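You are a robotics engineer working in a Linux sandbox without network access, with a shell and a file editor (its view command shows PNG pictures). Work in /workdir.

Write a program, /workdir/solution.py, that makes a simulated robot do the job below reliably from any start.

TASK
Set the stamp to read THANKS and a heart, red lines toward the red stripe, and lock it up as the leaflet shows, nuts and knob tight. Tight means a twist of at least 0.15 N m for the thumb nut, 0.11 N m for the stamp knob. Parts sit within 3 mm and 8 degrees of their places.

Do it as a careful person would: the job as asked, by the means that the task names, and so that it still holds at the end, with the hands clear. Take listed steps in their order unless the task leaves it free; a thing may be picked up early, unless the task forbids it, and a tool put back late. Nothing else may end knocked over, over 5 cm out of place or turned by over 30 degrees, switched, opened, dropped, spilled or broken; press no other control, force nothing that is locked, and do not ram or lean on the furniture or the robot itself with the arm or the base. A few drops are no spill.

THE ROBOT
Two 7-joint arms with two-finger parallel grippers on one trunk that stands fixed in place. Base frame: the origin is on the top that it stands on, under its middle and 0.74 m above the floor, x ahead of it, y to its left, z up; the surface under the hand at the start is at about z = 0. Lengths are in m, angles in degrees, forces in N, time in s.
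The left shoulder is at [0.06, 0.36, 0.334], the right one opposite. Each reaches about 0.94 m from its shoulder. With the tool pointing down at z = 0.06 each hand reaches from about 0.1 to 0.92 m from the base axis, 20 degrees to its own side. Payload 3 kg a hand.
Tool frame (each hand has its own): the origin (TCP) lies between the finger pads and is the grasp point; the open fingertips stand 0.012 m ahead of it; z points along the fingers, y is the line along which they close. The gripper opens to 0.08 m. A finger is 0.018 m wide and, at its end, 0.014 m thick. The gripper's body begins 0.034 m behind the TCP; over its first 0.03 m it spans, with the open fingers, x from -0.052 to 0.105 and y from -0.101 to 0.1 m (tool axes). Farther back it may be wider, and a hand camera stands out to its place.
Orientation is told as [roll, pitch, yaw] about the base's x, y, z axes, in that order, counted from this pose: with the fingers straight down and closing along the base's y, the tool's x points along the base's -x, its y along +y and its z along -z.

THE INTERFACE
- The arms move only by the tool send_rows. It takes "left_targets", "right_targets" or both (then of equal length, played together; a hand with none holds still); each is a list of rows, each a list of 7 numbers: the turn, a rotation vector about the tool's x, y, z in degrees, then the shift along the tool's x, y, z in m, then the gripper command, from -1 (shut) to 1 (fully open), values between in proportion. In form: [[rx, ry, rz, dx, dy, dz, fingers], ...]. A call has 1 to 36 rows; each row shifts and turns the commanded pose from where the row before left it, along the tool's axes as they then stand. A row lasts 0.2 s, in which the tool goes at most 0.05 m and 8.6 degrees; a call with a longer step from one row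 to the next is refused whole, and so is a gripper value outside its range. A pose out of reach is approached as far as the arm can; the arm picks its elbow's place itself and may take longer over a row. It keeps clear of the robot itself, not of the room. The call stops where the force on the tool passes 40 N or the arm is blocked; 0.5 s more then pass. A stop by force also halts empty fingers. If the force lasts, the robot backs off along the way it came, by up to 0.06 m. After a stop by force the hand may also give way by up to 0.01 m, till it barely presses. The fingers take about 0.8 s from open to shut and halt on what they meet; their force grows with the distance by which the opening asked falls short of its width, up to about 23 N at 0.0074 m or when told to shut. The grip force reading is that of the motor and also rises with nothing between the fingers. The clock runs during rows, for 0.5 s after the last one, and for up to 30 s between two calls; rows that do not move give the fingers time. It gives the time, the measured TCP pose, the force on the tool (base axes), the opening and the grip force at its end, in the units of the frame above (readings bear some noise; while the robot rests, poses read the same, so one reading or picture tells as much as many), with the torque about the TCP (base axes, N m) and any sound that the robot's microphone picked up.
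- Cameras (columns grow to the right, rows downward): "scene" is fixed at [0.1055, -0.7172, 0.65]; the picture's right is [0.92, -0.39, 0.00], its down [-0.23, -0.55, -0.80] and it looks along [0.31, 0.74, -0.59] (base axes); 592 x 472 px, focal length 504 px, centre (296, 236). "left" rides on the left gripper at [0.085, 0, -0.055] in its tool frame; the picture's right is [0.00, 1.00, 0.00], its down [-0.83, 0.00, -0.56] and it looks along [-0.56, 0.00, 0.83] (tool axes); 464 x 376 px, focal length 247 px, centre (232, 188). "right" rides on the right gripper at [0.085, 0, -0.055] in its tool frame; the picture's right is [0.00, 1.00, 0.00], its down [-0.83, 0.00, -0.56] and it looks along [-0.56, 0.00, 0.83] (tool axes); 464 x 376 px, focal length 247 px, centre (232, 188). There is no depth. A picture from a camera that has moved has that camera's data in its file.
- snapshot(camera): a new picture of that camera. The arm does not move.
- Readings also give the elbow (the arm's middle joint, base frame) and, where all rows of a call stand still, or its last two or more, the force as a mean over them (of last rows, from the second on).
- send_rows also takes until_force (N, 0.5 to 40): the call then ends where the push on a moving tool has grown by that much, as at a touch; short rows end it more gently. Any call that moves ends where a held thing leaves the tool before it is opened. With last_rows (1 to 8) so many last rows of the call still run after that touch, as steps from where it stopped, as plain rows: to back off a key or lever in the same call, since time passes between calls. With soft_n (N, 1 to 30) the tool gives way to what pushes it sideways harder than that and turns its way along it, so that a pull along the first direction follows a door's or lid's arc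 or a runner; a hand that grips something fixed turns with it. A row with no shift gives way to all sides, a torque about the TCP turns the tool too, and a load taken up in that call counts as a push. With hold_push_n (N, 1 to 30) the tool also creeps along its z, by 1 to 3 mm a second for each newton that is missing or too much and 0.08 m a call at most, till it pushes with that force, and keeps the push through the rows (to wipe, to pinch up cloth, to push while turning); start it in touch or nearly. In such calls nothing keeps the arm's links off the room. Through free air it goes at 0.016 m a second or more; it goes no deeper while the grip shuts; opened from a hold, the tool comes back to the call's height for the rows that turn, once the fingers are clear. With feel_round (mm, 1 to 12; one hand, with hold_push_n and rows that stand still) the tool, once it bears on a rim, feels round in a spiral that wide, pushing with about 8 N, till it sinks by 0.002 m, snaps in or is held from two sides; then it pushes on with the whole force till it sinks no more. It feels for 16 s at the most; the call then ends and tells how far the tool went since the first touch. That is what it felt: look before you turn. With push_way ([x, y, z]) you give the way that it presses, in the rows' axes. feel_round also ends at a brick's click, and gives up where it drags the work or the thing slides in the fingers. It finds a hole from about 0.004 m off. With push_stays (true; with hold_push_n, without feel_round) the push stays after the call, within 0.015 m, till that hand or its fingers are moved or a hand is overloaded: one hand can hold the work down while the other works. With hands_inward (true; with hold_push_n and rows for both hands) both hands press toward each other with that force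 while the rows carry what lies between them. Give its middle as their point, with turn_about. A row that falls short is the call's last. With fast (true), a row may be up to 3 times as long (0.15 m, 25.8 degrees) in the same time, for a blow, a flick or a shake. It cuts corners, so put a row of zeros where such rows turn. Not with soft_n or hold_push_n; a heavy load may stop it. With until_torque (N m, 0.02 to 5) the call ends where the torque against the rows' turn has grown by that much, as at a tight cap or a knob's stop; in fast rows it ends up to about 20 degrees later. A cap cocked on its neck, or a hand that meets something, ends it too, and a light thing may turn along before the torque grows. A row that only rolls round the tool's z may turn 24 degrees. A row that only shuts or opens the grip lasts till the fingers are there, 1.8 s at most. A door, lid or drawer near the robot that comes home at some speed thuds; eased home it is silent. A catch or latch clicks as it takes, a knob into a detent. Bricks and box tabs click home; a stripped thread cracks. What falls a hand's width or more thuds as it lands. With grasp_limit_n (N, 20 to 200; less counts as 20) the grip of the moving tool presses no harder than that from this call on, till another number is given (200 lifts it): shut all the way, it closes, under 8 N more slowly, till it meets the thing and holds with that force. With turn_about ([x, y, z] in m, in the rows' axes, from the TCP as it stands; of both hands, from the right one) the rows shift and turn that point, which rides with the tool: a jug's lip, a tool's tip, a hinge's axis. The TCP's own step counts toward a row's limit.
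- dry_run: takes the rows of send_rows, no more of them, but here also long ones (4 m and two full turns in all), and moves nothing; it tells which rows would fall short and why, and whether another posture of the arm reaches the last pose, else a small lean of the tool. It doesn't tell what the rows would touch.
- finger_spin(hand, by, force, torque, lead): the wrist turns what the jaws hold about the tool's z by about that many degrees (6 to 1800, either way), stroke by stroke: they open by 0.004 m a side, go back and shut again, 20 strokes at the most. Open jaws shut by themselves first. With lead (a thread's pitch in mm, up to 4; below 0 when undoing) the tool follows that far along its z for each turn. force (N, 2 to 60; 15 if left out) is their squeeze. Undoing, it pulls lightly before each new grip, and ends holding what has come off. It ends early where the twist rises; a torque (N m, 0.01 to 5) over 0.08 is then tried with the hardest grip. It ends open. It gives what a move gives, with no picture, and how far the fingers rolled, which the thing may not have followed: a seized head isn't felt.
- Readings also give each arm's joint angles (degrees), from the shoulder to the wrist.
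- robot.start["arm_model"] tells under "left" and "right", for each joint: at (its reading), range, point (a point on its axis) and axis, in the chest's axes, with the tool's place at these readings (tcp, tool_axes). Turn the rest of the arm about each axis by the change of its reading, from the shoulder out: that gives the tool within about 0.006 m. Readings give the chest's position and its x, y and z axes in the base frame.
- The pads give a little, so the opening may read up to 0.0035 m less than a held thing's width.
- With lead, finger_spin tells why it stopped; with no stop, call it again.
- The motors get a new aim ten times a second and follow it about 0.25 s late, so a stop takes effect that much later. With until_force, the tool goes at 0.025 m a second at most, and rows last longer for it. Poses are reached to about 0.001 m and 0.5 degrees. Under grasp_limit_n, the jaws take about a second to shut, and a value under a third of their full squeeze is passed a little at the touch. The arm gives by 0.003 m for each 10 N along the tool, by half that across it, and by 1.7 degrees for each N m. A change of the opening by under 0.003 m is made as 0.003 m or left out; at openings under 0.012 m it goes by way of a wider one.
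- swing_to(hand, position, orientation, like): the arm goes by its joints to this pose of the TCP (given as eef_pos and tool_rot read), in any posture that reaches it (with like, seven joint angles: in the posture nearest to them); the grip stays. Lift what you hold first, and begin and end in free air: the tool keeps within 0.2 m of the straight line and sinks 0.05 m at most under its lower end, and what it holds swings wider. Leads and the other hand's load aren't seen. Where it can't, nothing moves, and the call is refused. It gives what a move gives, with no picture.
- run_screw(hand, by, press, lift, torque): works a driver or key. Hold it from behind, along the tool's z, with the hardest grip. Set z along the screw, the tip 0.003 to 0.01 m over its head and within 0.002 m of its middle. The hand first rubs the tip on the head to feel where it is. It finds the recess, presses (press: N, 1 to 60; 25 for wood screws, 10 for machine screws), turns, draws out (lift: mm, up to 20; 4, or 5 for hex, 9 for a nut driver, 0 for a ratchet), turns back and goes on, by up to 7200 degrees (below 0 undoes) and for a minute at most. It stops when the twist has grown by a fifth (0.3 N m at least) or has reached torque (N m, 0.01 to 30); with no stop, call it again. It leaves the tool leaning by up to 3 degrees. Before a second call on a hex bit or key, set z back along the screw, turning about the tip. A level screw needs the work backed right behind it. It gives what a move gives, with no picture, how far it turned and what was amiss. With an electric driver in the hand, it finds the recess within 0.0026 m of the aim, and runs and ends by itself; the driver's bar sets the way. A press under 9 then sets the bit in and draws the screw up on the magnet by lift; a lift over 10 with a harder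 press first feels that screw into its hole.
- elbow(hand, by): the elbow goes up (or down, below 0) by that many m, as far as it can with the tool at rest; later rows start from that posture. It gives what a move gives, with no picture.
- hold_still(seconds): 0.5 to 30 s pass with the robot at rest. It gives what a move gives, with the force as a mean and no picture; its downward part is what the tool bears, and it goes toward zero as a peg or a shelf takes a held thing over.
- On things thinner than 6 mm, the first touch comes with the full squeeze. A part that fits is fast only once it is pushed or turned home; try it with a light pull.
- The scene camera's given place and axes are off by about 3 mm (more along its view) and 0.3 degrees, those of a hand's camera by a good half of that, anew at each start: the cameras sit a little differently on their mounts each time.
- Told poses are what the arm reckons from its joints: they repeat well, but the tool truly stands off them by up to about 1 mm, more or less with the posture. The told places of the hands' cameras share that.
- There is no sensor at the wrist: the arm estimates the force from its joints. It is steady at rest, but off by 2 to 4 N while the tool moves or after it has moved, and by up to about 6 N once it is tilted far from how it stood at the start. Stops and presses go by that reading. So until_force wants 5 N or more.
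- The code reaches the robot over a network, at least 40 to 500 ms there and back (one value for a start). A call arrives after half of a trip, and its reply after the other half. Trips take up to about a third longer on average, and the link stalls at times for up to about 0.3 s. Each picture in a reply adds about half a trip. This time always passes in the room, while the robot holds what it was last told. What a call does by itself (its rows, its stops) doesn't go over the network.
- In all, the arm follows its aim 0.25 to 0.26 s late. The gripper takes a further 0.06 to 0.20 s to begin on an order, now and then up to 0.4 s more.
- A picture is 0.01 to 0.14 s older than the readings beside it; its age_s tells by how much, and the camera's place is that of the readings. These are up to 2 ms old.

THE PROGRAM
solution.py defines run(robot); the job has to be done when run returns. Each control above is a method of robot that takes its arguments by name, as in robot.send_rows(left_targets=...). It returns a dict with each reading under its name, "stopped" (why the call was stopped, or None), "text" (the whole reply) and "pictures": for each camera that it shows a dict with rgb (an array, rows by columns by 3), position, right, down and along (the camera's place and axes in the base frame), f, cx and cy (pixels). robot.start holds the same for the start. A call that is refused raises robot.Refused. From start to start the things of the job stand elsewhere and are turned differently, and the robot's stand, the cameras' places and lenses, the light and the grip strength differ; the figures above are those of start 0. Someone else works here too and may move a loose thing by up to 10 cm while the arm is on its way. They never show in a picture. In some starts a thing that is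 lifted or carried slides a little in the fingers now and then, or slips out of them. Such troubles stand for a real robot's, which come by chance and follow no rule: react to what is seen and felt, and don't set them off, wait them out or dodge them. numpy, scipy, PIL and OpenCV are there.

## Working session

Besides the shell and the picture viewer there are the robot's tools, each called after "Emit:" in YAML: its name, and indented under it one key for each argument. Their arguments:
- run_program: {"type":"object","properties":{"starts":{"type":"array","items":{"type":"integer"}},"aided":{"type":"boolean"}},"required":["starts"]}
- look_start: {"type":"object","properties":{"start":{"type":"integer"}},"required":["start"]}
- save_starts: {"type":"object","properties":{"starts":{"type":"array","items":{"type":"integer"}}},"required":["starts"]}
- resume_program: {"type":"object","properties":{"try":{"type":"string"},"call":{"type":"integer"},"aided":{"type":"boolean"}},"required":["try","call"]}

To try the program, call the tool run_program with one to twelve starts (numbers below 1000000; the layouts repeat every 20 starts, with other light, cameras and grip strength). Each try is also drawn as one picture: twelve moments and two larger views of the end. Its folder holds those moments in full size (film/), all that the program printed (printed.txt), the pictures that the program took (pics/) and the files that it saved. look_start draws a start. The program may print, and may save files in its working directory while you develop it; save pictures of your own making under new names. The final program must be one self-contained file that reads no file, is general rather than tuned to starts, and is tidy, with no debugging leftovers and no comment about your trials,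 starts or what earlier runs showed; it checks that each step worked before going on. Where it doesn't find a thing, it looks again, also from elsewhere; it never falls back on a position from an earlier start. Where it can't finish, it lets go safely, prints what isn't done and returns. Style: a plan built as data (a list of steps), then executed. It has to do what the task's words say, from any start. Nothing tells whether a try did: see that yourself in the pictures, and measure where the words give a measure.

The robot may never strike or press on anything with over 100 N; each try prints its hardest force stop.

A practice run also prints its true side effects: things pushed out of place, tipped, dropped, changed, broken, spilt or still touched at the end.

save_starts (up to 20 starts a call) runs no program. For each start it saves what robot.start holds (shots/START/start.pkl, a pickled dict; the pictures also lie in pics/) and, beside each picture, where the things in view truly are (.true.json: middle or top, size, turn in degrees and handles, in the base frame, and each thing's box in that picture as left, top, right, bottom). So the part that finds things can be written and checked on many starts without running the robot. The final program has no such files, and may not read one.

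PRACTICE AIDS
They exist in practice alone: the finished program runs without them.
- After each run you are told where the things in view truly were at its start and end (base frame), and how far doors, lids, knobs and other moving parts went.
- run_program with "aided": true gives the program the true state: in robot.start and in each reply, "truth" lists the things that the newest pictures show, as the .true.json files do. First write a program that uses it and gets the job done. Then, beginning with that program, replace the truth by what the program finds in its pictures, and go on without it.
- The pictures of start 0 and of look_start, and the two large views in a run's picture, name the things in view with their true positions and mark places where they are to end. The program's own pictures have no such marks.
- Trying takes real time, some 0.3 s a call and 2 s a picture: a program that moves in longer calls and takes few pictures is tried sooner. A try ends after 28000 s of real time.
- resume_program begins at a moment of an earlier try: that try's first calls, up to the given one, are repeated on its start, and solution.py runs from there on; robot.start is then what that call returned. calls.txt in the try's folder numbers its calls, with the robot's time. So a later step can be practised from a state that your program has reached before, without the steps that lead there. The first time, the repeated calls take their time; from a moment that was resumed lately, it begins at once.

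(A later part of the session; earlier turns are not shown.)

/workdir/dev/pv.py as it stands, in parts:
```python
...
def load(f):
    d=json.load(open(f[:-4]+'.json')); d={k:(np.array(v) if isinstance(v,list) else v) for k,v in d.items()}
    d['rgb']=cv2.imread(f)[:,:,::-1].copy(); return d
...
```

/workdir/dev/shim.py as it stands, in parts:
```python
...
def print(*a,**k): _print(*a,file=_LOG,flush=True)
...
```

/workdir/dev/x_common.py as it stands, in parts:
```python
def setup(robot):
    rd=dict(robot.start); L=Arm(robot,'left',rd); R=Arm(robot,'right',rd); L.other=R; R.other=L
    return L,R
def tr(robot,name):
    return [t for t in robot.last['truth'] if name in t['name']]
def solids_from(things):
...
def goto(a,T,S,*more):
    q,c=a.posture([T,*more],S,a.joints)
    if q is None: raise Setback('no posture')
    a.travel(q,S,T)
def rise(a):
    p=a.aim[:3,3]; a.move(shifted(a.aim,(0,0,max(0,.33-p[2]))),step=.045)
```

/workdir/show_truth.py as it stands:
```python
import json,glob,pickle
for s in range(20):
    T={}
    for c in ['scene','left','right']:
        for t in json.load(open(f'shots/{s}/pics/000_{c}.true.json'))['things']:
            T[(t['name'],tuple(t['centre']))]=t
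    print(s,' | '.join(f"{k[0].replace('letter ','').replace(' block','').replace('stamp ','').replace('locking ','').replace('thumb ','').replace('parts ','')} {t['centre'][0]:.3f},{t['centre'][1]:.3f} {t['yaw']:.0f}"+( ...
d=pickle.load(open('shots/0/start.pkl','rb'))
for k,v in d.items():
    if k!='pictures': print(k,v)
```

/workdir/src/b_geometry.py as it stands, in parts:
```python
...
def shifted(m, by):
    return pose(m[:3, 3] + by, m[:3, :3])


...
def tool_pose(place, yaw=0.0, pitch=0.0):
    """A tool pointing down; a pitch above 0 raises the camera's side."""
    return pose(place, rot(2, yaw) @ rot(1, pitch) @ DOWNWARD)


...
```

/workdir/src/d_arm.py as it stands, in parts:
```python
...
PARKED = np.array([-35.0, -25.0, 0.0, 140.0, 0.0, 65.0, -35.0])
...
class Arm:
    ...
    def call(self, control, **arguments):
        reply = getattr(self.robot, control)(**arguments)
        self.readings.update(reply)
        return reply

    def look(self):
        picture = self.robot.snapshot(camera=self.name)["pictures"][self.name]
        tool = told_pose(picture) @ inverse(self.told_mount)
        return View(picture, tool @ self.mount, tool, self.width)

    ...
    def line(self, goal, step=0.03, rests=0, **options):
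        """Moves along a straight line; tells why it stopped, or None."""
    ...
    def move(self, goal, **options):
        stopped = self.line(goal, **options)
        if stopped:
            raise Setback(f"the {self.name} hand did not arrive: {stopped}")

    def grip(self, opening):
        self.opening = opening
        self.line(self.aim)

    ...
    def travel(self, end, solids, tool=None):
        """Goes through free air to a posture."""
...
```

```bash
cd /workdir; cat src/d_arm.py src/e_view.py dev/x_common.py dev/shim.py dev/build.py
```

```text
# ---------------------------------------------------------------- moving an arm

PARKED = np.array([-35.0, -25.0, 0.0, 140.0, 0.0, 65.0, -35.0])


class Setback(Exception):
    """Something did not go as planned; the step may be tried again."""


class Arm:
    """One arm with its gripper and camera."""

    def __init__(self, robot, name, readings):
        self.robot, self.name, self.readings = robot, name, readings
        self.chain = Chain(robot.start["arm_model"][name], np.array(readings["chest position"]))
        self.other = None
        self.aim, self.opening = self.tool, self.width
        self.load = np.zeros((0, 3))
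        self.told_mount = inverse(self.tool) @ told_pose(robot.start["pictures"][name])
        self.mount = self.told_mount
        self.random = np.random.default_rng(0)

    def reading(self, what):
        return np.array(self.readings[f"{self.name}_{what}"], float)

    @property
    def tool(self):
        turn = Rotation.from_euler("xyz", self.reading("tool_rot"), degrees=True).as_matrix()
        return pose(self.reading("eef_pos"), turn @ DOWNWARD)

    @property
    def joints(self):
        return self.reading("joint angles")

    @property
    def width(self):
        return float(self.reading("width"))

    def call(self, control, **arguments):
        reply = getattr(self.robot, control)(**arguments)
        self.readings.update(reply)
        return reply

    def look(self):
        picture = self.robot.snapshot(camera=self.name)["pictures"][self.name]
        tool = told_pose(picture) @ inverse(self.told_mount)
        return View(picture, tool @ self.mount, tool, self.width)

    # -- short moves along a line

    def line(self, goal, step=0.03, rests=0, **options):
        """Moves along a straight line; tells why it stopped, or None."""
        shift = goal[:3, 3] - self.aim[:3, 3]
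        turn = Rotation.from_matrix(self.aim[:3, :3].T @ goal[:3, :3]).as_rotvec()
        count = int(np.ceil(max(1, np.linalg.norm(shift) / step, np.linalg.norm(turn) / 0.13)))
        count = min(count, 36 - rests)
        fingers = float(np.clip(self.opening / 0.04 - 1, -1, 1))
        rows = []
        for i in range(count):
            axes = self.aim[:3, :3] @ Rotation.from_rotvec(turn * i / count).as_matrix()
            rows.append(np.r_[np.degrees(turn) / count, shift @ axes / count, fingers].tolist())
        rows += [[0.0] * 6 + [fingers]] * rests
        reply = self.call("send_rows", **{f"{self.name}_targets": rows}, **options)
        distance, turned = gap(self.tool, goal)
        off_aim = distance > 0.004 or turned > 2
        self.aim = self.tool if reply["stopped"] or off_aim or "hold_push_n" in options else goal
        return reply["stopped"] or ("fell short" if off_aim and "hold_push_n" not in options else None)

    def move(self, goal, **options):
        stopped = self.line(goal, **options)
        if stopped:
            raise Setback(f"the {self.name} hand did not arrive: {stopped}")

    def grip(self, opening):
        self.opening = opening
        self.line(self.aim)

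    # -- postures and long moves

    def room(self, joints, solids):
        """Clearance of the links from the room and the robot, for each posture."""
        balls = self.chain.balls(joints)
        links, ends, roots = (LINK_OF > 0) & (LINK_OF < 5), LINK_OF > 2, LINK_OF < 2

        def apart(mine, theirs, their_radii):
            d = np.linalg.norm(balls[:, mine, None] - theirs[:, None], axis=-1)
            return (d - RADII[mine, None] - their_radii).min((1, 2))

        return np.min([
            (solids.distance(balls[:, links], 0.12) - RADII[links]).min(1),
            apart(ends, balls[:, roots], RADII[roots]),
            apart(LINK_OF > 0, self.other.chain.balls(PARKED), RADII)], axis=0)

    def postures(self, tool, solids, near=None):
        """Clear postures for a pose with their costs, the best first."""
        joints = self.chain.solve(tool)
        if not len(joints):
            return joints, np.zeros(0)
        room = self.room(joints, solids)
        cost = self.chain.strain(joints) + 40 * np.maximum(0, 0.03 - room)
        if near is not None:
            cost += (((joints - near) / (150, 100, 150, 150, 150, 150, 500)) ** 2).sum(1)
        order = np.argsort(cost)
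        order = order[room[order] > 0.005]
        return joints[order], cost[order]

    def posture(self, tools, solids, near=None):
        """The best posture for the first pose from which the others lie close by, and its cost."""
        first, costs = self.postures(tools[0], solids, near)
        for tool in tools[1:]:
            others, other_costs = self.postures(tool, solids) if len(first) else (first, costs)
            if not len(others):
                return None, np.inf
            change = np.abs(first[:, None] - others).max(2)
            costs = costs + (other_costs / 2 + np.where(change < 22, change / 40, np.inf)).min(1)
        if not len(first) or not np.isfinite(costs.min()):
            return None, np.inf
        return first[costs.argmin()], float(costs.min())

    def leg_rise(self, start, end, solids):
        """How high the tool rises between two postures, or None if that way is not clear."""
        count = int(np.abs(end - start).max() / 2.5) + 4
        joints = np.linspace(start, end, count)
        axes, origins = (part[:, 5] for part in self.chain.frames(joints))
        straight = np.linspace(origins[0], origins[-1], count)
        if (np.linalg.norm(origins - straight, axis=1).max() > 0.16
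                or origins[:, 2].min() < min(origins[0, 2], origins[-1, 2]) - 0.035):
            return None
        points = np.vstack([hand_points(self.width), self.load])[::2]
        hand = solids.distance(origins[:, None] + points @ axes.transpose(0, 2, 1)).min(1)
        for room, wanted in ((hand, 0.012), (self.room(joints, solids), 0.005)):
            if room.min() < min(wanted, min(room[0], room[-1]) - 0.002):
                return None
        return origins[:, 2].max()

    def drawn_to(self, joints, place, direction):
        """A posture near the given one that has the tool near a place and a direction."""
        for _ in range(8):
            axes, origins = self.chain.frames(np.vstack([joints, joints + np.eye(7)]))
            state = np.hstack([origins[:, 5] * (0.4, 0.4, 1), 0.05 * axes[:, 5, :, 2]])
            slope = (state[1:] - state[0]).T
            miss = np.r_[place * (0.4, 0.4, 1), 0.05 * direction] - state[0]
            joints = joints + slope.T @ np.linalg.solve(slope @ slope.T + 1e-6 * np.eye(6), miss)
            joints = np.clip(joints, self.chain.low + 5, self.chain.high - 5)
        return joints

    def routes(self, end, solids):
        """Clear chains of postures from here to the end: low and direct ones first."""
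        start = self.joints
        a, b = self.chain.tool(start), self.chain.tool(end)
        ceiling = max(a[2, 3], b[2, 3]) + (0.03 if len(self.load) else 1.0)

        def between(legs, lift):
            return [self.drawn_to(start + t * (end - start),
                                  (1 - t) * a[:3, 3] + t * b[:3, 3] + lift * UP,
                                  unit((1 - t) * a[:3, 2] + t * b[:3, 2]))
                    for t in np.arange(1, legs) / legs]

        def over(lift):
            return [self.drawn_to(q, m[:3, 3] + lift * UP, m[:3, 2]) for q, m in ((start, a), (end, b))]

        def ways():
            for legs, lift in ((1, 0), (2, 0), (2, 0.015), (3, 0.015), (4, 0.015)):
                yield between(legs, lift), ceiling
            for lift in (0.03, 0.06, 0.12, 0.2):
                up, down = over(lift)
                for legs in (1, 2, 3):
                    yield between(legs, lift), np.inf
                    yield [up] + between(legs, lift) + [down], np.inf
            for spread in np.linspace(8, 45, 150):
                middle = between(2, 0.1)[0] + self.random.normal(0, spread, 7)
                middle = np.clip(middle, self.chain.low + 8, self.chain.high - 8)
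                up, down = over(0.08)
                yield [up, middle, down], np.inf

        for stops, highest in ways():
            chain = [start] + stops + [end]
            rises = (self.leg_rise(p, q, solids) for p, q in zip(chain, chain[1:]))
            if all(rise is not None and rise < highest for rise in rises):
                yield chain[1:]

    def swing(self, joints, tool=None):
        tool = self.chain.tool(joints) if tool is None else tool
        turn = Rotation.from_matrix(tool[:3, :3] @ DOWNWARD).as_euler("xyz", degrees=True)
        reply = self.call("swing_to", hand=self.name, position=tool[:3, 3].tolist(),
                          orientation=turn.tolist(), like=joints.tolist())
        if reply["stopped"] or gap(self.tool, tool)[0] > 0.005:
            self.aim = self.tool
            raise Setback(f"the {self.name} arm did not arrive: {reply['stopped']}")
        self.aim = tool

    def travel(self, end, solids, tool=None):
        """Goes through free air to a posture."""
        for attempt in range(5):
            route = next(itertools.islice(self.routes(end, solids), 2 * attempt, None), None)
            if route is None:
                break
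            try:
                for joints in route[:-1]:
                    self.swing(joints)
                return self.swing(end, tool)
            except self.robot.Refused:
                continue
        raise Setback(f"the {self.name} arm finds no clear way")


# ---------------------------------------------------------------- pictures

def told_pose(picture):
    axes = np.array([picture["right"], picture["down"], picture["along"]], float).T
    return pose(picture["position"], Rotation.from_matrix(axes).as_matrix())


class View:
    """A picture with the pose of its camera and of the tool that carries it."""

    def __init__(self, picture, camera, tool=None, opening=None):
        self.rgb = np.asarray(picture["rgb"], np.float32)

def setup(robot):
    rd=dict(robot.start); L=Arm(robot,'left',rd); R=Arm(robot,'right',rd); L.other=R; R.other=L
    return L,R
def tr(robot,name):
    return [t for t in robot.last['truth'] if name in t['name']]
def solids_from(things):
    S=list(MAST)
    for t in things:
        c=np.array(t['centre'])
        if 'leaflet' in t['name']:
            S.append(box(pose((c[0]-.0965,c[1],0),rot(1,27)),(0.03,0,.15),(.06,.43,.3)))
        elif 'board' in t['name']: S.append(box(pose((c[0],c[1],0)),(0,0,.003),(.32,.76,.006)))
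        elif 'napkin' not in t['name']: S.append(box(pose(c,rot(2,t['yaw'])),(0,0,0),t['size']))
    return Solids(S)
def goto(a,T,S,*more):
    q,c=a.posture([T,*more],S,a.joints)
    if q is None: raise Setback('no posture')
    a.travel(q,S,T)
def rise(a):
    p=a.aim[:3,3]; a.move(shifted(a.aim,(0,0,max(0,.33-p[2]))),step=.045)

# ======== development shim (not part of the final program)
import pickle as _pk, time as _tm, traceback as _tb
_LOG=open('log.txt','w'); _REC=open('rec.pkl','wb'); _print=print
np.set_printoptions(precision=4,suppress=True,linewidth=200)
def print(*a,**k): _print(*a,file=_LOG,flush=True)
class _Spy:
    def __init__(s,r):
        s.r=r; s.start=r.start; s.Refused=r.Refused; s.n=0; s.last=r.start
        if 'left' not in s.start['pictures'] or 'right' not in s.start['pictures']:
            s.start=dict(r.start); s.start.update(r.hold_still(seconds=0.5)); s.start['pictures']={c:r.snapshot(camera=c)['pictures'][c] for c in('left','right','scene')}
        _pk.dump(s.start,_REC)
    def __getattr__(s,name):
        def f(**k):
            s.n+=1
            h=k.get('hand') or k.get('camera') or ('left' if 'left_targets' in k else 'right')
            o={a:b for a,b in k.items() if a not in('hand','left_targets','right_targets','position','orientation','like','camera')}
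            try: r=getattr(s.r,name)(**k)
            except s.r.Refused as e:
                print(f'  #{s.n} {name} {h} REFUSED {e}',np.round(k.get('position',[]),3),np.round(k.get('like',[]))); _pk.dump((name,k,str(e)),_REC); _REC.flush(); raise
            s.last=r
            q=dict(r)
            if q.get('pictures'): q['pictures']={c:dict(p,rgb=cv2.imencode('.png',np.asarray(p['rgb']))[1]) for c,p in q['pictures'].items()}
            _pk.dump((name,k,q),_REC); _REC.flush()
            if h+'_eef_pos' in r:
                ex=[x[:150] for x in r['text'].split('\n') if not x.startswith(('left_','right_','chest','clock','right joints','left joints'))]
                J=np.round(r[h+'_joint angles']).astype(int).tolist()
                dj=f" dJ{np.abs(np.array(r[h+'_joint angles'])-k['like']).max():.0f}" if 'like' in k else ''
                print(f"  #{s.n} {name} {h[0]} t{r['clock']:.0f} {r[h+'_eef_pos']} {r[h+'_tool_rot']} F{r[h+'_contact_force']} w{r[h+'_width']} J{J}{dj}".replace(', ',','),o or '',ex or '')
            else: print(f'  #{s.n} {name} {h}')
            return r
        return f
_run=run
def run(robot):
    t=_tm.time()
    try: _run(_Spy(robot))
    except Exception:
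        print(_tb.format_exc()); _print('CRASH',_tb.format_exc()[-400:])
    print('real time',_tm.time()-t,'cpu',_tm.process_time())
import sys,glob
a=sys.argv[1:]
src=''.join(open(f).read() for f in sorted(glob.glob('/workdir/src/*.py')))
if a and a[0]=='final': out=src.rstrip()+'\n'
else: out=src+''.join(open(f).read() for f in a)+open('/workdir/dev/shim.py').read()
compile(out,'solution.py','exec')
open('/workdir/solution.py','w').write(out)
```

```bash
cd /workdir; cat dev/x_mech.py dev/x_swing.py dev/rec.py dev/pv.py dev/mont.py; python3 show_truth.py | head -60; ls runs runs/005_start7 ; tail -30 runs/005_start7/calls.txt
```

```text
def run(robot):
    L,R=setup(robot); R.opening=0
    S=solids_from([t for t in robot.start['truth'] if 'leaflet' in t['name'] or 'frame' in t['name']])
    goto(R,tool_pose((.353,-.08,.10),90),S)
    R.move(tool_pose((.353,-.08,.07),90));R.look()
    R.line(tool_pose((.353,-.08,.055),90),step=.002,until_force=6);R.look()
    for i in range(3):
        r=R.call('finger_spin',hand='right',by=1800,lead=1.0,torque=0.2);R.look();print(tr(robot,'nut'))
        if r['stopped']: break
    print({k:v for k,v in r.items() if k not in('truth','text') and not k.startswith('left')})
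def run(robot):
    L,R=setup(robot)
    S=solids_from(robot.start['truth'])
    rng=np.random.default_rng(int(abs(L.aim[0,3])*1e4))
    for a in (L,R): rise(a); a.travel(PARKED,S)
    for a in (L,R):
        sg=1 if a is L else -1
        n=0
        for it in range(3000):
            if n>=45: break
            p=(rng.uniform(.16,.45),sg*rng.uniform(-.1,.48),rng.uniform(.10,.16))
            T=tool_pose(p,rng.uniform(-180,180))
            Q,c=a.postures(T,S)
            if not len(Q): continue
            k=rng.integers(max(1,(c<c[0]+1.0).sum())); q=Q[k]
            if a.leg_rise(a.joints,q,S) is None: continue
            n+=1
            try: a.swing(q,T)
            except robot.Refused: pass
            except Setback as e: print(e); 
        try: a.travel(PARKED,S)
        except Setback as e: print(e); return
import pickle,glob,cv2,numpy as np
def read(d):
    f=open(d+'/rec.pkl','rb'); out=[]
    start=pickle.load(f)
    while True:
        try: n,k,r=pickle.load(f)
        except Exception: break
        if isinstance(r,dict) and r.get('pictures'):
            for p in r['pictures'].values(): p['rgb']=cv2.imdecode(p['rgb'],cv2.IMREAD_UNCHANGED)
        out.append((n,k,r))
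    return start,out
SRC=''.join(open(f).read() for f in sorted(glob.glob('/workdir/src/*.py')))
class Fake:
    class Refused(Exception): pass
    def __init__(s,start): s.start=start
import cv2,json,numpy as np
def load(f):
    d=json.load(open(f[:-4]+'.json')); d={k:(np.array(v) if isinstance(v,list) else v) for k,v in d.items()}
    d['rgb']=cv2.imread(f)[:,:,::-1].copy(); return d
def proj(c,P):
    Q=(np.asarray(P)-c['position'])@np.array([c['right'],c['down'],c['along']]).T
    return np.stack([c['cx']+c['f']*Q[...,0]/Q[...,2],c['cy']+c['f']*Q[...,1]/Q[...,2]],-1)
def rect(c,o,ex,ey,w,h,res,gain=1.4,grid=0.01):
    u,v=np.meshgrid((np.arange(int(w/res))+.5)*res-w/2,(np.arange(int(h/res))+.5)*res-h/2)
    P=np.array(o)+u[...,None]*np.array(ex)+v[...,None]*np.array(ey)
    uv=(proj(c,P)-.5).astype(np.float32)
    im=cv2.remap(c['rgb'],uv[...,0],uv[...,1],cv2.INTER_CUBIC)
    im=np.clip(im*gain,0,255).astype(np.uint8)[:,:,::-1].copy()
    if grid:
        for i in range(-30,31):
            for j in range(-30,31):
                cv2.circle(im,(int((i*grid+w/2)/res),int((j*grid+h/2)/res)),1 if (i or j) else 3,(0,255,255),-1)
    return im
import sys,cv2,numpy as np,os
# usage: mont.py out cols scale [crop x0,y0,x1,y1|-] files...
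out,cols,sc,crop=sys.argv[1],int(sys.argv[2]),float(sys.argv[3]),sys.argv[4]
ims=[]
for f in sys.argv[5:]:
    im=cv2.imread(f)
    if crop!='-':
        x0,y0,x1,y1=map(int,crop.split(','));im=im[y0:y1,x0:x1]
    g=float(os.environ.get('G',1))
    im=np.clip(im.astype(float)*g,0,255).astype(np.uint8)
    im=cv2.resize(im,None,fx=sc,fy=sc,interpolation=cv2.INTER_CUBIC if sc>=1 else cv2.INTER_AREA)
    cv2.putText(im,os.path.basename(f)[:-4],(4,14),0,0.45,(0,255,255),1)
    ims.append(im)
H=max(i.shape[0] for i in ims);W=max(i.shape[1] for i in ims)
ims=[cv2.copyMakeBorder(i,0,H-i.shape[0],0,W-i.shape[1],0) for i in ims]
while len(ims)%cols: ims.append(np.zeros_like(ims[0]))
cv2.imwrite(out,np.vstack([np.hstack(ims[i:i+cols]) for i in range(0,len(ims),cols)]))
0 heart 0.293,0.149 91 | a 0.244,0.280 -72 | e 0.458,0.191 -90 | h 0.393,0.267 133 | k 0.409,0.352 -124 | n 0.322,0.367 -148 | r 0.318,0.315 0 | s 0.287,0.031 21 | t 0.491,0.211 7 | plate 0.422,-0.222 -117 t4 | frame 0.403,0.010 -90 | knob 0.327,-0.352 -38 t76 | leaflet 0.643,0.010 -90 | board 0.373,0.010 -90 | nut 0.353,-0.090 102 | nut 0.501,-0.270 41
1 heart 0.260,0.020 122 | a 0.328,0.404 -180 | e 0.408,0.191 -90 | h 0.183,0.050 -63 | k 0.288,0.146 -100 | n 0.297,0.024 18 | r 0.268,0.315 0 | s 0.192,-0.013 -11 | t 0.313,0.235 60 | plate 0.372,-0.225 -89 t20 | knob 0.312,-0.313 132 t76 | leaflet 0.593,0.010 -90 | nut 0.299,-0.189 -179 | nut 0.447,-0.248 -129
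2 heart 0.300,0.072 146 | a 0.247,-0.001 -106 | e 0.408,0.141 -90 | h 0.199,0.199 69 | k 0.330,0.317 -47 | n 0.385,0.276 7 | r 0.268,0.265 0 | s 0.280,-0.094 -133 | t 0.441,-0.010 131 | plate 0.295,-0.282 14 | frame 0.353,-0.040 -90 | knob 0.260,-0.439 -133 t74 | leaflet 0.602,-0.040 -90 | board 0.323,-0.040 -90 | nut 0.291,-0.170 108 | nut 0.481,-0.339 -65
3 heart 0.302,0.243 -107 | a 0.201,0.073 176 | e 0.408,0.141 -90 | h 0.248,0.114 -38 | k 0.172,0.142 4 | n 0.323,0.186 131 | r 0.268,0.265 0 | s 0.256,0.056 119 | t 0.407,-0.045 71 | plate 0.377,-0.294 -112 t3 | frame 0.353,-0.040 -90 | knob 0.281,-0.343 -151 t76 | leaflet 0.593,-0.040 -90 | board 0.323,-0.040 -90 | nut 0.292,-0.171 39 | nut 0.332,-0.434 -148
4 heart 0.212,0.219 -142 | a 0.289,0.339 -38 | e 0.408,0.141 -90 | h 0.172,-0.025 80 | k 0.412,0.338 -75 | n 0.198,0.035 -98 | r 0.268,0.265 0 | s 0.294,0.083 24 | t 0.461,-0.028 -152 | plate 0.428,-0.338 34 t8 | frame 0.353,-0.040 -90 | knob 0.278,-0.355 -90 | leaflet 0.593,-0.040 -90 | nut 0.278,-0.225 -90 | nut 0.298,-0.294 -12
5 heart 0.426,0.343 -17 | a 0.333,0.255 62 | e 0.458,0.191 -90 | h 0.254,0.220 103 | k 0.250,0.315 -178 | n 0.340,-0.012 0 | r 0.318,0.315 0 | s 0.251,0.036 145 | t 0.436,0.231 5 | plate 0.330,-0.150 1 | frame 0.403,0.010 -90 | knob 0.343,-0.078 137 t74 | leaflet 0.643,0.010 -90 | board 0.373,0.010 -90 | nut 0.382,-0.283 10 | nut 0.539,-0.249 -86 t52
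6 heart 0.371,0.193 29 | a 0.290,0.122 -74 | e 0.408,0.141 -90 | h 0.301,0.371 -61 | k 0.191,0.083 -87 | n 0.197,0.199 81 | r 0.268,0.265 0 | s 0.210,-0.066 176 | t 0.422,0.009 -149 | plate 0.429,-0.374 -110 | frame 0.353,-0.040 -90 | knob 0.329,-0.370 -118 t76 | leaflet 0.593,-0.040 -90 | board 0.323,-0.040 -90 | nut 0.275,-0.243 -38 | nut 0.315,-0.302 -2
7 heart 0.314,0.279 158 | a 0.269,0.124 -133 | e 0.408,0.191 -90 | h 0.303,-0.016 69 | k 0.357,0.338 106 | n 0.244,0.082 -66 | r 0.268,0.315 0 | s 0.192,-0.043 -6 | t 0.446,0.152 157 | plate 0.398,-0.235 -90 | frame 0.353,0.010 -90 | knob 0.341,-0.237 -87 t76 | leaflet 0.593,0.010 -90 | board 0.323,0.010 -90 | nut 0.307,-0.320 -86 | nut 0.350,-0.355 136
8 heart 0.237,0.346 -96 | a 0.245,0.417 -100 | e 0.458,0.291 -90 | h 0.253,0.194 134 | k 0.271,0.277 -46 | n 0.281,0.314 0 | r 0.318,0.415 0 | s 0.219,0.105 74 | t 0.472,0.212 -76 | plate 0.405,-0.279 -179 t13 | frame 0.403,0.110 -90 | knob 0.501,-0.180 130 t74 | leaflet 0.643,0.110 -90 | board 0.373,0.110 -90 | nut 0.398,-0.209 144 | nut 0.490,-0.125 20
9 heart 0.333,0.528 130 t90 | a 0.461,0.426 47 | e 0.458,0.291 -90 | h 0.270,0.037 -11 | k 0.368,0.518 33 t90 | n 0.258,0.163 51 | r 0.318,0.415 0 | s 0.454,0.500 -144 | t 0.477,0.176 -77 | plate 0.323,-0.126 -4 | frame 0.403,0.110 -90 | knob 0.507,-0.208 -137 t76 | leaflet 0.643,0.110 -90 | board 0.373,0.110 -90 | nut 0.328,0.005 -118 | nut 0.377,-0.275 -53 t48
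10 heart 0.331,0.170 63 | a 0.283,0.241 -60 | e 0.458,0.191 -90 | h 0.385,0.382 162 | k 0.378,0.271 69 | n 0.276,0.301 10 | r 0.318,0.315 0 | s 0.308,0.120 146 | t 0.500,0.040 160 | plate 0.448,-0.235 -90 | frame 0.403,0.010 -90 | knob 0.358,-0.228 67 t76 | leaflet 0.644,0.025 -90 | board 0.373,0.010 -90 | nut 0.325,-0.158 -119 | nut 0.422,-0.368 7
11 heart 0.226,-0.051 14 | a 0.305,0.099 -152 | e 0.408,0.141 -90 | h 0.392,0.228 14 | k 0.216,0.223 -134 | n 0.302,0.167 6 | r 0.268,0.265 0 | s 0.410,0.316 154 | t 0.426,-0.056 -9 | plate 0.430,-0.372 -145 | frame 0.353,-0.040 -90 | knob 0.274,-0.403 -121 t76 | leaflet 0.597,-0.035 -89 | board 0.323,-0.040 -90 | nut 0.308,-0.241 -14 | nut 0.336,-0.328 35
12 heart 0.343,0.014 -121 | a 0.271,0.172 60 | e 0.458,0.091 -90 | h 0.253,0.088 46 | k 0.271,-0.009 154 | n 0.322,-0.156 23 | r 0.318,0.215 0 | s 0.303,0.044 -180 | t 0.470,0.006 -70 | plate 0.459,-0.442 -102 t6 | frame 0.403,-0.090 -90 | knob 0.346,-0.448 -147 t76 | leaflet 0.643,-0.090 -90 | nut 0.396,-0.392 152 | nut 0.496,-0.332 15
13 heart 0.284,0.072 -11 | a 0.398,0.283 79 | e 0.408,0.141 -90 | h 0.205,0.026 84 | k 0.358,0.354 -78 | n 0.300,0.191 -54 | r 0.268,0.265 0 | s 0.293,-0.004 -158 | t 0.323,0.086 -159 | plate 0.413,-0.391 31 | frame 0.353,-0.040 -90 | knob 0.280,-0.182 178 t76 | leaflet 0.601,-0.024 -90 | board 0.323,-0.040 -90 | nut 0.297,-0.297 -170 | nut 0.432,-0.294 19
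14 heart 0.421,0.476 158 t90 | a 0.307,0.403 179 | e 0.458,0.241 -90 | h 0.276,0.054 -102 | k 0.437,0.385 151 | n 0.239,0.016 82 | r 0.318,0.365 0 | s 0.342,0.091 -139 | t 0.480,-0.067 13 | plate 0.449,-0.230 -91 | frame 0.403,0.060 -90 | knob 0.389,-0.295 -68 t76 | leaflet 0.643,0.060 -90 | board 0.373,0.060 -90 | nut 0.336,-0.333 -88 | nut 0.346,-0.120 -136
15 heart 0.372,0.234 42 | a 0.195,0.113 63 | e 0.408,0.141 -90 | h 0.288,-0.030 -51 | k 0.367,0.352 -155 | n 0.272,0.033 8 | s 0.306,-0.099 174 | t 0.452,-0.024 -38 | plate 0.398,-0.285 -90 | knob 0.303,-0.358 59 t76 | leaflet 0.593,-0.040 -90 | nut 0.296,-0.149 -136 | nut 0.455,-0.339 54
16 heart 0.442,0.404 -107 | a 0.330,0.118 111 | e 0.458,0.191 -90 | h 0.248,0.222 -45 | k 0.227,0.279 -120 | n 0.316,0.176 147 | r 0.318,0.315 0 | s 0.269,0.329 -84 | t 0.394,0.170 -9 | plate 0.409,-0.290 -70 | frame 0.403,0.010 -90 | knob 0.328,-0.305 -90 | leaflet 0.643,0.010 -90 | board 0.373,0.010 -90 | nut 0.353,-0.079 168 | nut 0.514,-0.280 157
17 heart 0.216,0.096 160 | a 0.384,0.283 66 | e 0.408,0.191 -90 | h 0.249,-0.044 127 | k 0.177,0.168 -45 | n 0.179,-0.003 -138 | r 0.268,0.315 0 | s 0.285,0.378 -113 | t 0.460,0.151 -117 | plate 0.364,-0.322 -151 t8 | frame 0.353,0.010 -90 | knob 0.293,-0.204 118 t76 | leaflet 0.593,0.010 -90 | board 0.323,0.010 -90 | nut 0.302,-0.132 -165 | nut 0.342,-0.283 178
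18 heart 0.272,0.250 27 | a 0.417,0.355 80 | e 0.458,0.191 -90 | h 0.261,0.002 84 | k 0.427,0.277 10 | n 0.323,0.356 27 | r 0.318,0.315 0 | s 0.285,0.192 89 | t 0.518,-0.100 98 | plate 0.447,-0.355 -89 t6 | frame 0.403,0.010 -90 | knob 0.333,-0.358 120 t75 | leaflet 0.643,0.010 -90 | board 0.373,0.010 -90 | nut 0.389,-0.239 70 | nut 0.518,-0.287 -58
19 heart 0.224,0.067 76 | a 0.303,0.099 -58 | e 0.408,0.241 -90 | h 0.256,-0.011 -138 | k 0.314,0.408 153 | n 0.203,0.153 170 | r 0.268,0.365 0 | s 0.184,0.202 -150 | t 0.403,0.028 103 | plate 0.444,-0.256 -8 t7 | frame 0.353,0.060 -90 | knob 0.288,-0.121 -40 t76 | leaflet 0.593,0.060 -90 | board 0.323,0.060 -90 | nut 0.277,-0.062 -139 | nut 0.463,-0.194 45
stopped None
text clock: 0.0
left_eef_pos: [0.4489, 0.3221, 0.3386]
left_tool_rot: [0.0, -0.1, 0.1]
left_contact_force: [0.0, 0.0, 0.0]
left_torque: [0.0, 0.0, 0.0]
left_width: 0.0801
left_grasp_force: 0.1
left_joint angles: [4.5, -28.1, 1.0, 145.9, 0.5, 62.1, 5.2]
left_elbow: [-0.0159, 0.365, 0.6519]
right_eef_pos: [0.5474, -0.0419, 0.3468]
right_tool_rot: [0.0, 0.0, 0.0]
right_contact_force: [0.0, 0.0, 0.0]
right_torque: [0.0, 0.0, 0.0]
right_width: 0.0801
right_grasp_force: 0.1
right_joint angles: [28.6, 5.3, 4.7, 109.7, -0.5, 65.1, 33.5]
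right_elbow: [0.1541, -0.3012, 0.6411]
chest position: [-0.0001, 0.0, 0.3338]
chest axes: [[1.0, 0.0, 0.0], [0.0, 1.0, 0.0], [0.0, 0.0, 1.0]]
clock 0.0
left_eef_pos [0.4489, 0.3221, 0.3386]
left_tool_rot [0.0, -0.1, 0.1]
left_contact_force [0.0, 0.0, 0.0]
left_torque [0.0, 0.0, 0.0]
left_width 0.0801
left_grasp_force 0.1
left_joint angles [4.5, -28.1, 1.0, 145.9, 0.5, 62.1, 5.2]
left_elbow [-0.0159, 0.365, 0.6519]
right_eef_pos [0.5474, -0.0419, 0.3468]
right_tool_rot [0.0, 0.0, 0.0]
right_contact_force [0.0, 0.0, 0.0]
right_torque [0.0, 0.0, 0.0]
right_width 0.0801
right_grasp_force 0.1
right_joint angles [28.6, 5.3, 4.7, 109.7, -0.5, 65.1, 33.5]
right_elbow [0.1541, -0.3012, 0.6411]
chest position [-0.0001, 0.0, 0.3338]
chest axes [[1.0, 0.0, 0.0], [0.0, 1.0, 0.0], [0.0, 0.0, 1.0]]
arm_model {'left': {'at': [4.52, -28.06, 0.98, 145.89, 0.52, 62.05, 5.2], 'range': [[-164.0, 164.0], [-99.0, 99.0], [-164.0, 164.0], [6.0, 174.0], [-164.0, 164.0], [-33.0, 179.0], [-209.0, 119.0]], 'point': [[0.06, 0.36, 0.0], [0.06, 0.36, 0.0], [-0.0882, 0.3717, 0.2789], [-0.0158, 0.3646, 0.3177], [0.3608, 0.33, 0.2114], [0.3608, 0.33, 0.2114], [0.4486, 0.3221, 0.1046]], 'axis': [[0.0, 0.0, -1.0], [0.0787, 0.9969, 0.0], [0.469, -0.037, -0.8824], [0.0937, 0.9956, 0.008], [-0.8808, 0.0792, 0.4668], [0.0895, 0.996, 0.0], [-0.0021, 0.0002, 1.0]], 'slides': [False, False, False, False, False, False, False], 'tcp': [0.4489, 0.3221, 0.0046], 'tool_axes': [[-1.0, -0.0012, -0.0021], [-0.0012, 1.0, -0.0002], [0.0021, -0.0002, -1.0]]}, 'right': {'at': [28.57, 5.27, 4.72, 109.72, -0.48, 65.07, 33.49], 'range': [[-164.0, 164.0], [-99.0, 99.0], [-164.0, 164.0], [6.0, 174.0], [-164.0, 164.0], [-33.0, 179.0], [-209.0, 119.0]], 'point': [[0.06, -0.36, 0.0], [0.06, -0.36, 0.0], [0.0855, -0.3461, 0.3147], [0.1541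, -0.301, 0.3071], [0.4739, -0.0903, 0.2198], [0.4739, -0.0903, 0.2198], [0.5472, -0.0418, 0.1127]], 'axis': [[0.0, 0.0, 1.0], [-0.4783, 0.8782, 0.0], [0.0807, 0.0439, 0.9958], [-0.5487, 0.836, 0.0076], [0.7561, 0.5001, -0.4223], [-0.5517, 0.834, -0.0001], [-0.0006, -0.0005, -1.0]], 'slides': [False, False, False, False, False, False, False], 'tcp': [0.5472, -0.0419, 0.0127], 'tool_axes': [[-1.0, 0.0001, 0.0006], [0.0001, 1.0, -0.0005], [-0.0006, -0.0005, -1.0]]}}
runs:
002_start0
003_start0
004_start0
004_start1
004_start2
004_start3
005_start7
006_start7
007_start7
008_start7
009_start1
009_start13
009_start4
009_start6

runs/005_start7:
calls.txt
film
film.png
log.txt
pics
printed.txt
solution.py
90 91.3 s send_rows
91 91.4 s snapshot
92 94.2 s send_rows
93 94.3 s snapshot
94 95.9 s send_rows
95 96.0 s snapshot
96 98.9 s send_rows
97 99.0 s snapshot
98 100.1 s send_rows
99 101.1 s send_rows
100 101.2 s snapshot
101 105.4 s swing_to
102 106.4 s send_rows
103 106.5 s snapshot
104 107.9 s send_rows
105 108.9 s send_rows
106 109.0 s snapshot
107 110.6 s send_rows
108 110.7 s snapshot
109 112.6 s send_rows
110 113.4 s send_rows
111 113.4 s snapshot
112 115.7 s send_rows
113 115.8 s snapshot
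114 130.9 s finger_spin
115 131.0 s snapshot
116 133.1 s finger_spin
117 133.2 s snapshot
118 135.3 s finger_spin
119 135.4 s snapshot
```

View /workdir/start0/pics/000_scene.png

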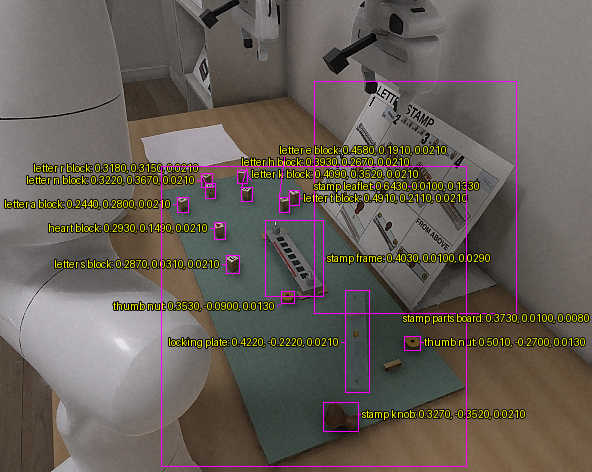

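```bash
cd /workdir; python3 - <<'E'
import pickle
s=pickle.load(open('shots/16/start.pkl','rb'))
print(s.keys())
import json,glob
for f in glob.glob('shots/16/pics/*scene.true.json'):
    d=json.load(open(f))
    for t in (d if isinstance(d,list) else d.get('things',d)):
        if any(k in t['name'] for k in ('nut','knob','plate','frame')): print(t)
E
cat > dev/x_mech.py <<'E'
def run(robot):
    L,R=setup(robot); T0=robot.start['truth']
    S=solids_from(T0)
    g=lambda n:[t for t in T0 if n in t['name']]
    for a in (L,R): rise(a)
    L.travel(PARKED,S)
    fr=np.array(g('frame')[0]['centre']); pl=g('plate')[0]; kn=g('knob')[0]
    def pick(p,yaw,z,op):
        T=tool_pose((p[0],p[1],z),yaw); H=shifted(T,(0,0,.06))
        R.opening=op; goto(R,H,S,T); R.grip(op); R.look(); R.move(T,step=.02); R.grip(0); print('width',R.width); R.move(H); R.look()
    def put(p,yaw,z,**k):
        T=tool_pose((p[0],p[1],z),yaw); H=shifted(T,(0,0,.04))
        goto(R,H,S,T); R.look(); R.move(shifted(T,(0,0,.014))); R.look()
        print('PUT',R.line(shifted(T,(0,0,-.004)),step=.002,until_force=6)); R.look()
    c=pl['centre']; pick(c,pl['yaw'],c[2]+.001,.06)
    put(fr,-90,.045); R.grip(.06); R.move(shifted(R.aim,(0,0,.05))); R.look(); print(tr(robot,'plate'))
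    for n,dy in zip(g('nut'),(-.09,.09)):
        c=n['centre']; pick(c,0,c[2]+.006,.045)
        put(fr+(0,dy,0),0,.055); print(tr(robot,'nut'))
        for i in range(3):
            r=R.call('finger_spin',hand='right',by=1800,lead=1.0,torque=0.2);R.look();print(tr(robot,'nut'))
            if r['stopped']: break
        print({k:v for k,v in r.items() if k not in('truth','text') and not k.startswith('left')})
        R.aim=R.tool; R.opening=R.width; R.grip(.045); R.move(shifted(R.aim,(0,0,.05))); R.look()
    c=kn['centre']; pick(c,0,c[2]+.012,.055)
    put(fr,0,.08); print(tr(robot,'knob'))
    for i in range(3):
        r=R.call('finger_spin',hand='right',by=1800,lead=1.0,torque=0.15);R.look();print(tr(robot,'knob'))
        if r['stopped']: break
    R.aim=R.tool; R.opening=R.width; R.grip(.06); R.move(shifted(R.aim,(0,0,.08))); R.look()
E
python3 dev/build.py dev/x_common.py dev/x_mech.py
```

```text
dict_keys(['stopped', 'text', 'clock', 'left_eef_pos', 'left_tool_rot', 'left_contact_force', 'left_torque', 'left_width', 'left_grasp_force', 'left_joint angles', 'left_elbow', 'right_eef_pos', 'right_tool_rot', 'right_contact_force', 'right_torque', 'right_width', 'right_grasp_force', 'right_joint angles', 'right_elbow', 'chest position', 'chest axes', 'pictures', 'arm_model'])
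{'name': 'locking plate', 'centre': [0.409, -0.29, 0.014], 'size': [0.204, 0.036, 0.016], 'yaw': -70.0, 'tilt': 0, 'foot_top_z': [0.006, 0.023], 'box': [385, 198, 472, 240]}
{'name': 'thumb nut', 'centre': [0.514, -0.28, 0.013], 'size': [0.024, 0.024, 0.013], 'yaw': 157.0, 'tilt': 0, 'foot_top_z': [0.006, 0.019], 'box': [415, 171, 426, 182]}
{'name': 'thumb nut', 'centre': [0.353, -0.079, 0.013], 'size': [0.024, 0.024, 0.013], 'yaw': 168.0, 'tilt': 0, 'foot_top_z': [0.006, 0.019], 'box': [333, 237, 344, 248]}
{'name': 'stamp knob', 'centre': [0.328, -0.305, 0.028], 'size': [0.034, 0.034, 0.044], 'yaw': -90.0, 'tilt': 0, 'foot_top_z': [0.006, 0.05], 'box': [435, 240, 452, 257]}
{'name': 'stamp frame', 'centre': [0.403, 0.01, 0.029], 'size': [0.204, 0.04, 0.045], 'yaw': -90.0, 'tilt': 0, 'foot_top_z': [0.006, 0.051], 'box': [252, 212, 344, 232]}
```

Emit:
run_program:
  starts: [16]
  aided: true

```text
start 16: the program ran to its end; ended at 9 s after 7 calls; force stops 1, the hardest at 40 N; side effects: ls board is still touched; picture: runs/010_start16/film.png
truly, at the start (base frame, m): letter k block middle [0.227, 0.279, 0.021], turned -120.0 degrees; heart block middle [0.442, 0.404, 0.015], turned -107.0 degrees; letter a block middle [0.33, 0.118, 0.021], turned 111.0 degrees; letter s block middle [0.269, 0.329, 0.021], turned -84.0 degrees; letter t block middle [0.394, 0.17, 0.021], turned -9.0 degrees; letter n block middle [0.316, 0.176, 0.021], turned 147.0 degrees; letter h block middle [0.248, 0.222, 0.021], turned -45.0 degrees; locking plate middle [0.409, -0.29, 0.014], turned -70.0 degrees; thumb nut middle [0.514, -0.28, 0.013], turned 157.0 degrees; thumb nut middle [0.353, -0.079, 0.013], turned 168.0 degrees; stamp knob middle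 [0.328, -0.305, 0.028], turned -90.0 degrees; stamp leaflet middle [0.643, 0.01, 0.133], turned -90.0 degrees; letter e block middle [0.458, 0.191, 0.021], turned -90.0 degrees; letter r block middle [0.318, 0.315, 0.021], turned 0.0 degrees; stamp frame middle [0.403, 0.01, 0.029], turned -90.0 degrees; stamp parts board middle [0.373, 0.01, 0.008], turned -90.0 degrees
truly, at the end (base frame, m): letter k block middle [0.227, 0.279, 0.021], turned -120.0 degrees; heart block middle [0.442, 0.404, 0.015], turned -107.0 degrees; letter a block middle [0.33, 0.118, 0.021], turned 111.0 degrees; letter s block middle [0.269, 0.329, 0.021], turned -84.0 degrees; letter t block middle [0.394, 0.17, 0.021], turned -9.0 degrees; letter n block middle [0.316, 0.176, 0.021], turned 147.0 degrees; letter h block middle [0.248, 0.222, 0.021], turned -45.0 degrees; locking plate middle [0.409, -0.29, 0.014], turned -70.0 degrees; thumb nut middle [0.514, -0.28, 0.013], turned 157.0 degrees; thumb nut middle [0.353, -0.079, 0.013], turned 168.0 degrees; stamp knob middle [0.328, -0.305, 0.028], turned -90.0 degrees; stamp frame middle [0.403, 0.01, 0.029], turned -90.0 degrees; stamp parts board middle [0.373, 0.01, 0.008], turned -90.0 degrees; teal stitched napkin middle [0.336, 0.602, 0.001], its own corners [[0.468, 0.48, 0.001], [0.459, 0.724, 0.002], [0.213, 0.718, 0.001], [0.221, 0.474, 0.003]], 100% lying open; stamp leaflet middle [0.643, 0.01, 0.133], turned -90.0 degrees; letter r block middle [0.318, 0.315, 0.021], turned 0.0 degrees
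CRASH ok()
                                                       ~~~~~~^^^^^^^^^^^^
  File "solution.py", line 294, in move
    raise Setback(f"the {self.name} hand did not arrive: {stopped}")
<run_path>.Setback: the right hand did not arrive: stopped in row 3 (right hand): the force on the tool passed its limit at 40 N (the readings are from after the stop); the commanded pose is now the measured one
```

```bash
cd /workdir; cut -c1-260 runs/010_start16/log.txt | head -20; ls runs/010_start16/pics runs/010_start16/film
```

```text
  #1 send_rows l t1 [0.5035,0.2337,0.3304] [0.0,0.0,0.0] F[-0.3,-0.1,-0.4] w0.08 J[8,-15,7,135,2,60,14]  
  #2 send_rows r t2 [0.6449,-0.1584,0.33] [0.0,0.0,0.0] F[1.1,0.4,-1.0] w0.08 J[15,12,4,103,-1,65,20]  
  #3 swing_to l t4 [0.3977,0.5966,0.3605] [0.2,-0.2,0.0] F[-2.1,-0.9,1.6] w0.08 J[-33,-25,-1,140,-1,65,-34] dJ2  
  #4 swing_to r t6 [0.4086,-0.2902,0.0753] [0.1,0.0,-70.0] F[1.5,1.8,-0.4] w0.08 J[16,5,-5,164,2,11,80] dJ4  
  #5 send_rows r t8 [0.4086,-0.2902,0.0752] [0.1,0.0,-70.0] F[1.5,1.7,-0.4] w0.06 J[16,5,-5,164,2,12,80]  
  #6 snapshot right
  #7 send_rows r t9 [0.4095,-0.2901,0.0184] [0.0,0.0,-70.0] F[0.6,0.7,1.1] w0.06 J[12,18,0,160,3,1,79]  ['stops so far: 1, the hardest at 40 N', 'stopped in row 3 (right hand): the force on the tool passed its limit at 40 N (the readings are from after the sto
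Traceback (most recent call last):
  File "solution.py", line 527, in run
    try: _run(_Spy(robot))
         ~~~~^^^^^^^^^^^^^
  File "solution.py", line 476, in run
    c=pl['centre']; pick(c,pl['yaw'],c[2]+.001,.06)
                    ~~~~^^^^^^^^^^^^^^^^^^^^^^^^^^^
  File "solution.py", line 471, in pick
    R.opening=op; goto(R,H,S,T); R.grip(op); R.look(); R.move(T,step=.02); R.grip(0); print('width',R.width); R.move(H); R.look()
                                                       ~~~~~~^^^^^^^^^^^^
  File "solution.py", line 294, in move
    raise Setback(f"the {self.name} hand did not arrive: {stopped}")
<run_path>.Setback: the right hand did not arrive: stopped in row 3 (right hand): the force on the tool passed its limit at 40 N (the readings are from after the stop); the commanded pose is now the measured one
runs/010_start16/film:
00_0s.png
01_0s.png
02_0s.png
03_6s.png
04_6s.png
05_6s.png
06_6s.png
07_6s.png
08_6s.png
09_9s.png
10_9s.png
11_9s.png

runs/010_start16/pics:
000_left.json
000_left.png
000_right.json
000_right.png
000_scene.json
000_scene.png
007_right.json
007_right.png
```

View /workdir/runs/010_start16/film.png

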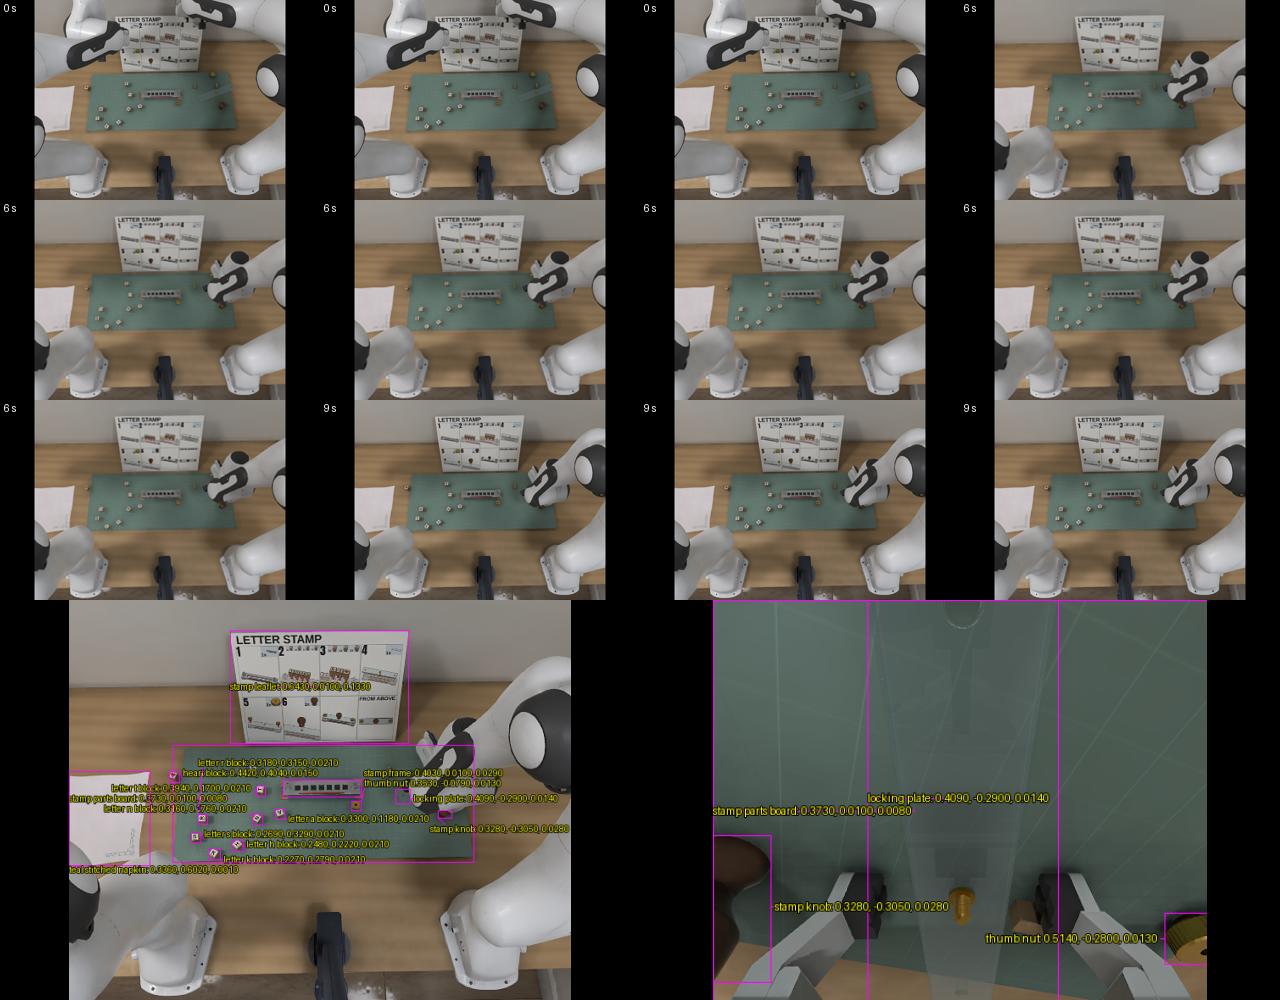

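```bash
cd /workdir; sed -i "s/pick(c,pl\['yaw'\],c\[2\]+.001,.06)/pick(c,pl['yaw'],.0192,.06)/; s/put(fr,-90,.045)/put(fr,-90,.049)/; s/pick(c,0,c\[2\]+.006,.045)/pick(c,0,c[2]+.007,.045)/" dev/x_mech.py; python3 dev/build.py dev/x_common.py dev/x_mech.py
```

```text
(no output)
```

Emit:
run_program:
  starts: [16]
  aided: true

```text
start 16: the program ran to its end; ended at 69 s after 43 calls; force stops 1, the hardest at 40 N; side effects: none; picture: runs/011_start16/film.png
truly, at the start (base frame, m): letter k block middle [0.227, 0.279, 0.021], turned -120.0 degrees; heart block middle [0.442, 0.404, 0.015], turned -107.0 degrees; letter a block middle [0.33, 0.118, 0.021], turned 111.0 degrees; letter s block middle [0.269, 0.329, 0.021], turned -84.0 degrees; letter t block middle [0.394, 0.17, 0.021], turned -9.0 degrees; letter n block middle [0.316, 0.176, 0.021], turned 147.0 degrees; letter h block middle [0.248, 0.222, 0.021], turned -45.0 degrees; locking plate middle [0.409, -0.29, 0.014], turned -70.0 degrees; thumb nut middle [0.514, -0.28, 0.013], turned 157.0 degrees; thumb nut middle [0.353, -0.079, 0.013], turned 168.0 degrees; stamp knob middle [0.328, -0.305, 0.028], turned -90.0 degrees; stamp leaflet middle [0.643, 0.01, 0.133], turned -90.0 degrees; letter e block middle [0.458, 0.191, 0.021], turned -90.0 degrees; letter r block middle [0.318, 0.315, 0.021], turned 0.0 degrees; stamp frame middle [0.403, 0.01, 0.029], turned -90.0 degrees; stamp parts board middle [0.373, 0.01, 0.008], turned -90.0 degrees
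truly, at the end (base frame, m): letter k block middle [0.227, 0.279, 0.021], turned -120.0 degrees; heart block middle [0.442, 0.404, 0.015], turned -107.0 degrees; letter a block middle [0.33, 0.118, 0.021], turned 111.0 degrees; letter s block middle [0.269, 0.329, 0.021], turned -84.0 degrees; letter t block middle [0.394, 0.17, 0.021], turned -9.0 degrees; letter n block middle [0.316, 0.176, 0.021], turned 147.0 degrees; letter h block middle [0.248, 0.222, 0.021], turned -45.0 degrees; locking plate middle [0.403, 0.01, 0.044], turned -90.0 degrees; thumb nut middle [0.367, -0.121, 0.017], turned -65.0 degrees; thumb nut middle [0.353, -0.079, 0.013], turned 168.0 degrees; stamp knob middle [0.328, -0.305, 0.028], turned -90.0 degrees; stamp parts board middle [0.373, 0.01, 0.008], turned -90.0 degrees; stamp frame middle [0.403, 0.01, 0.029], turned -90.0 degrees; letter e block middle [0.458, 0.191, 0.021], turned -90.0 degrees; stamp leaflet middle [0.643, 0.01, 0.133], turned -90.0 degrees; teal stitched napkin middle [0.336, 0.602, 0.001], its own corners [[0.468, 0.48, 0.001], [0.459, 0.724, 0.002], [0.213, 0.718, 0.001], [0.221, 0.474, 0.003]], 100% lying open
CRASH ok()
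                                                       ~~~~~~^^^^^^^^^^^^
  File "solution.py", line 294, in move
    raise Setback(f"the {self.name} hand did not arrive: {stopped}")
<run_path>.Setback: the right hand did not arrive: stopped in row 3 (right hand): the force on the tool passed its limit at 40 N (the readings are from after the stop); the commanded pose is now the measured one
```

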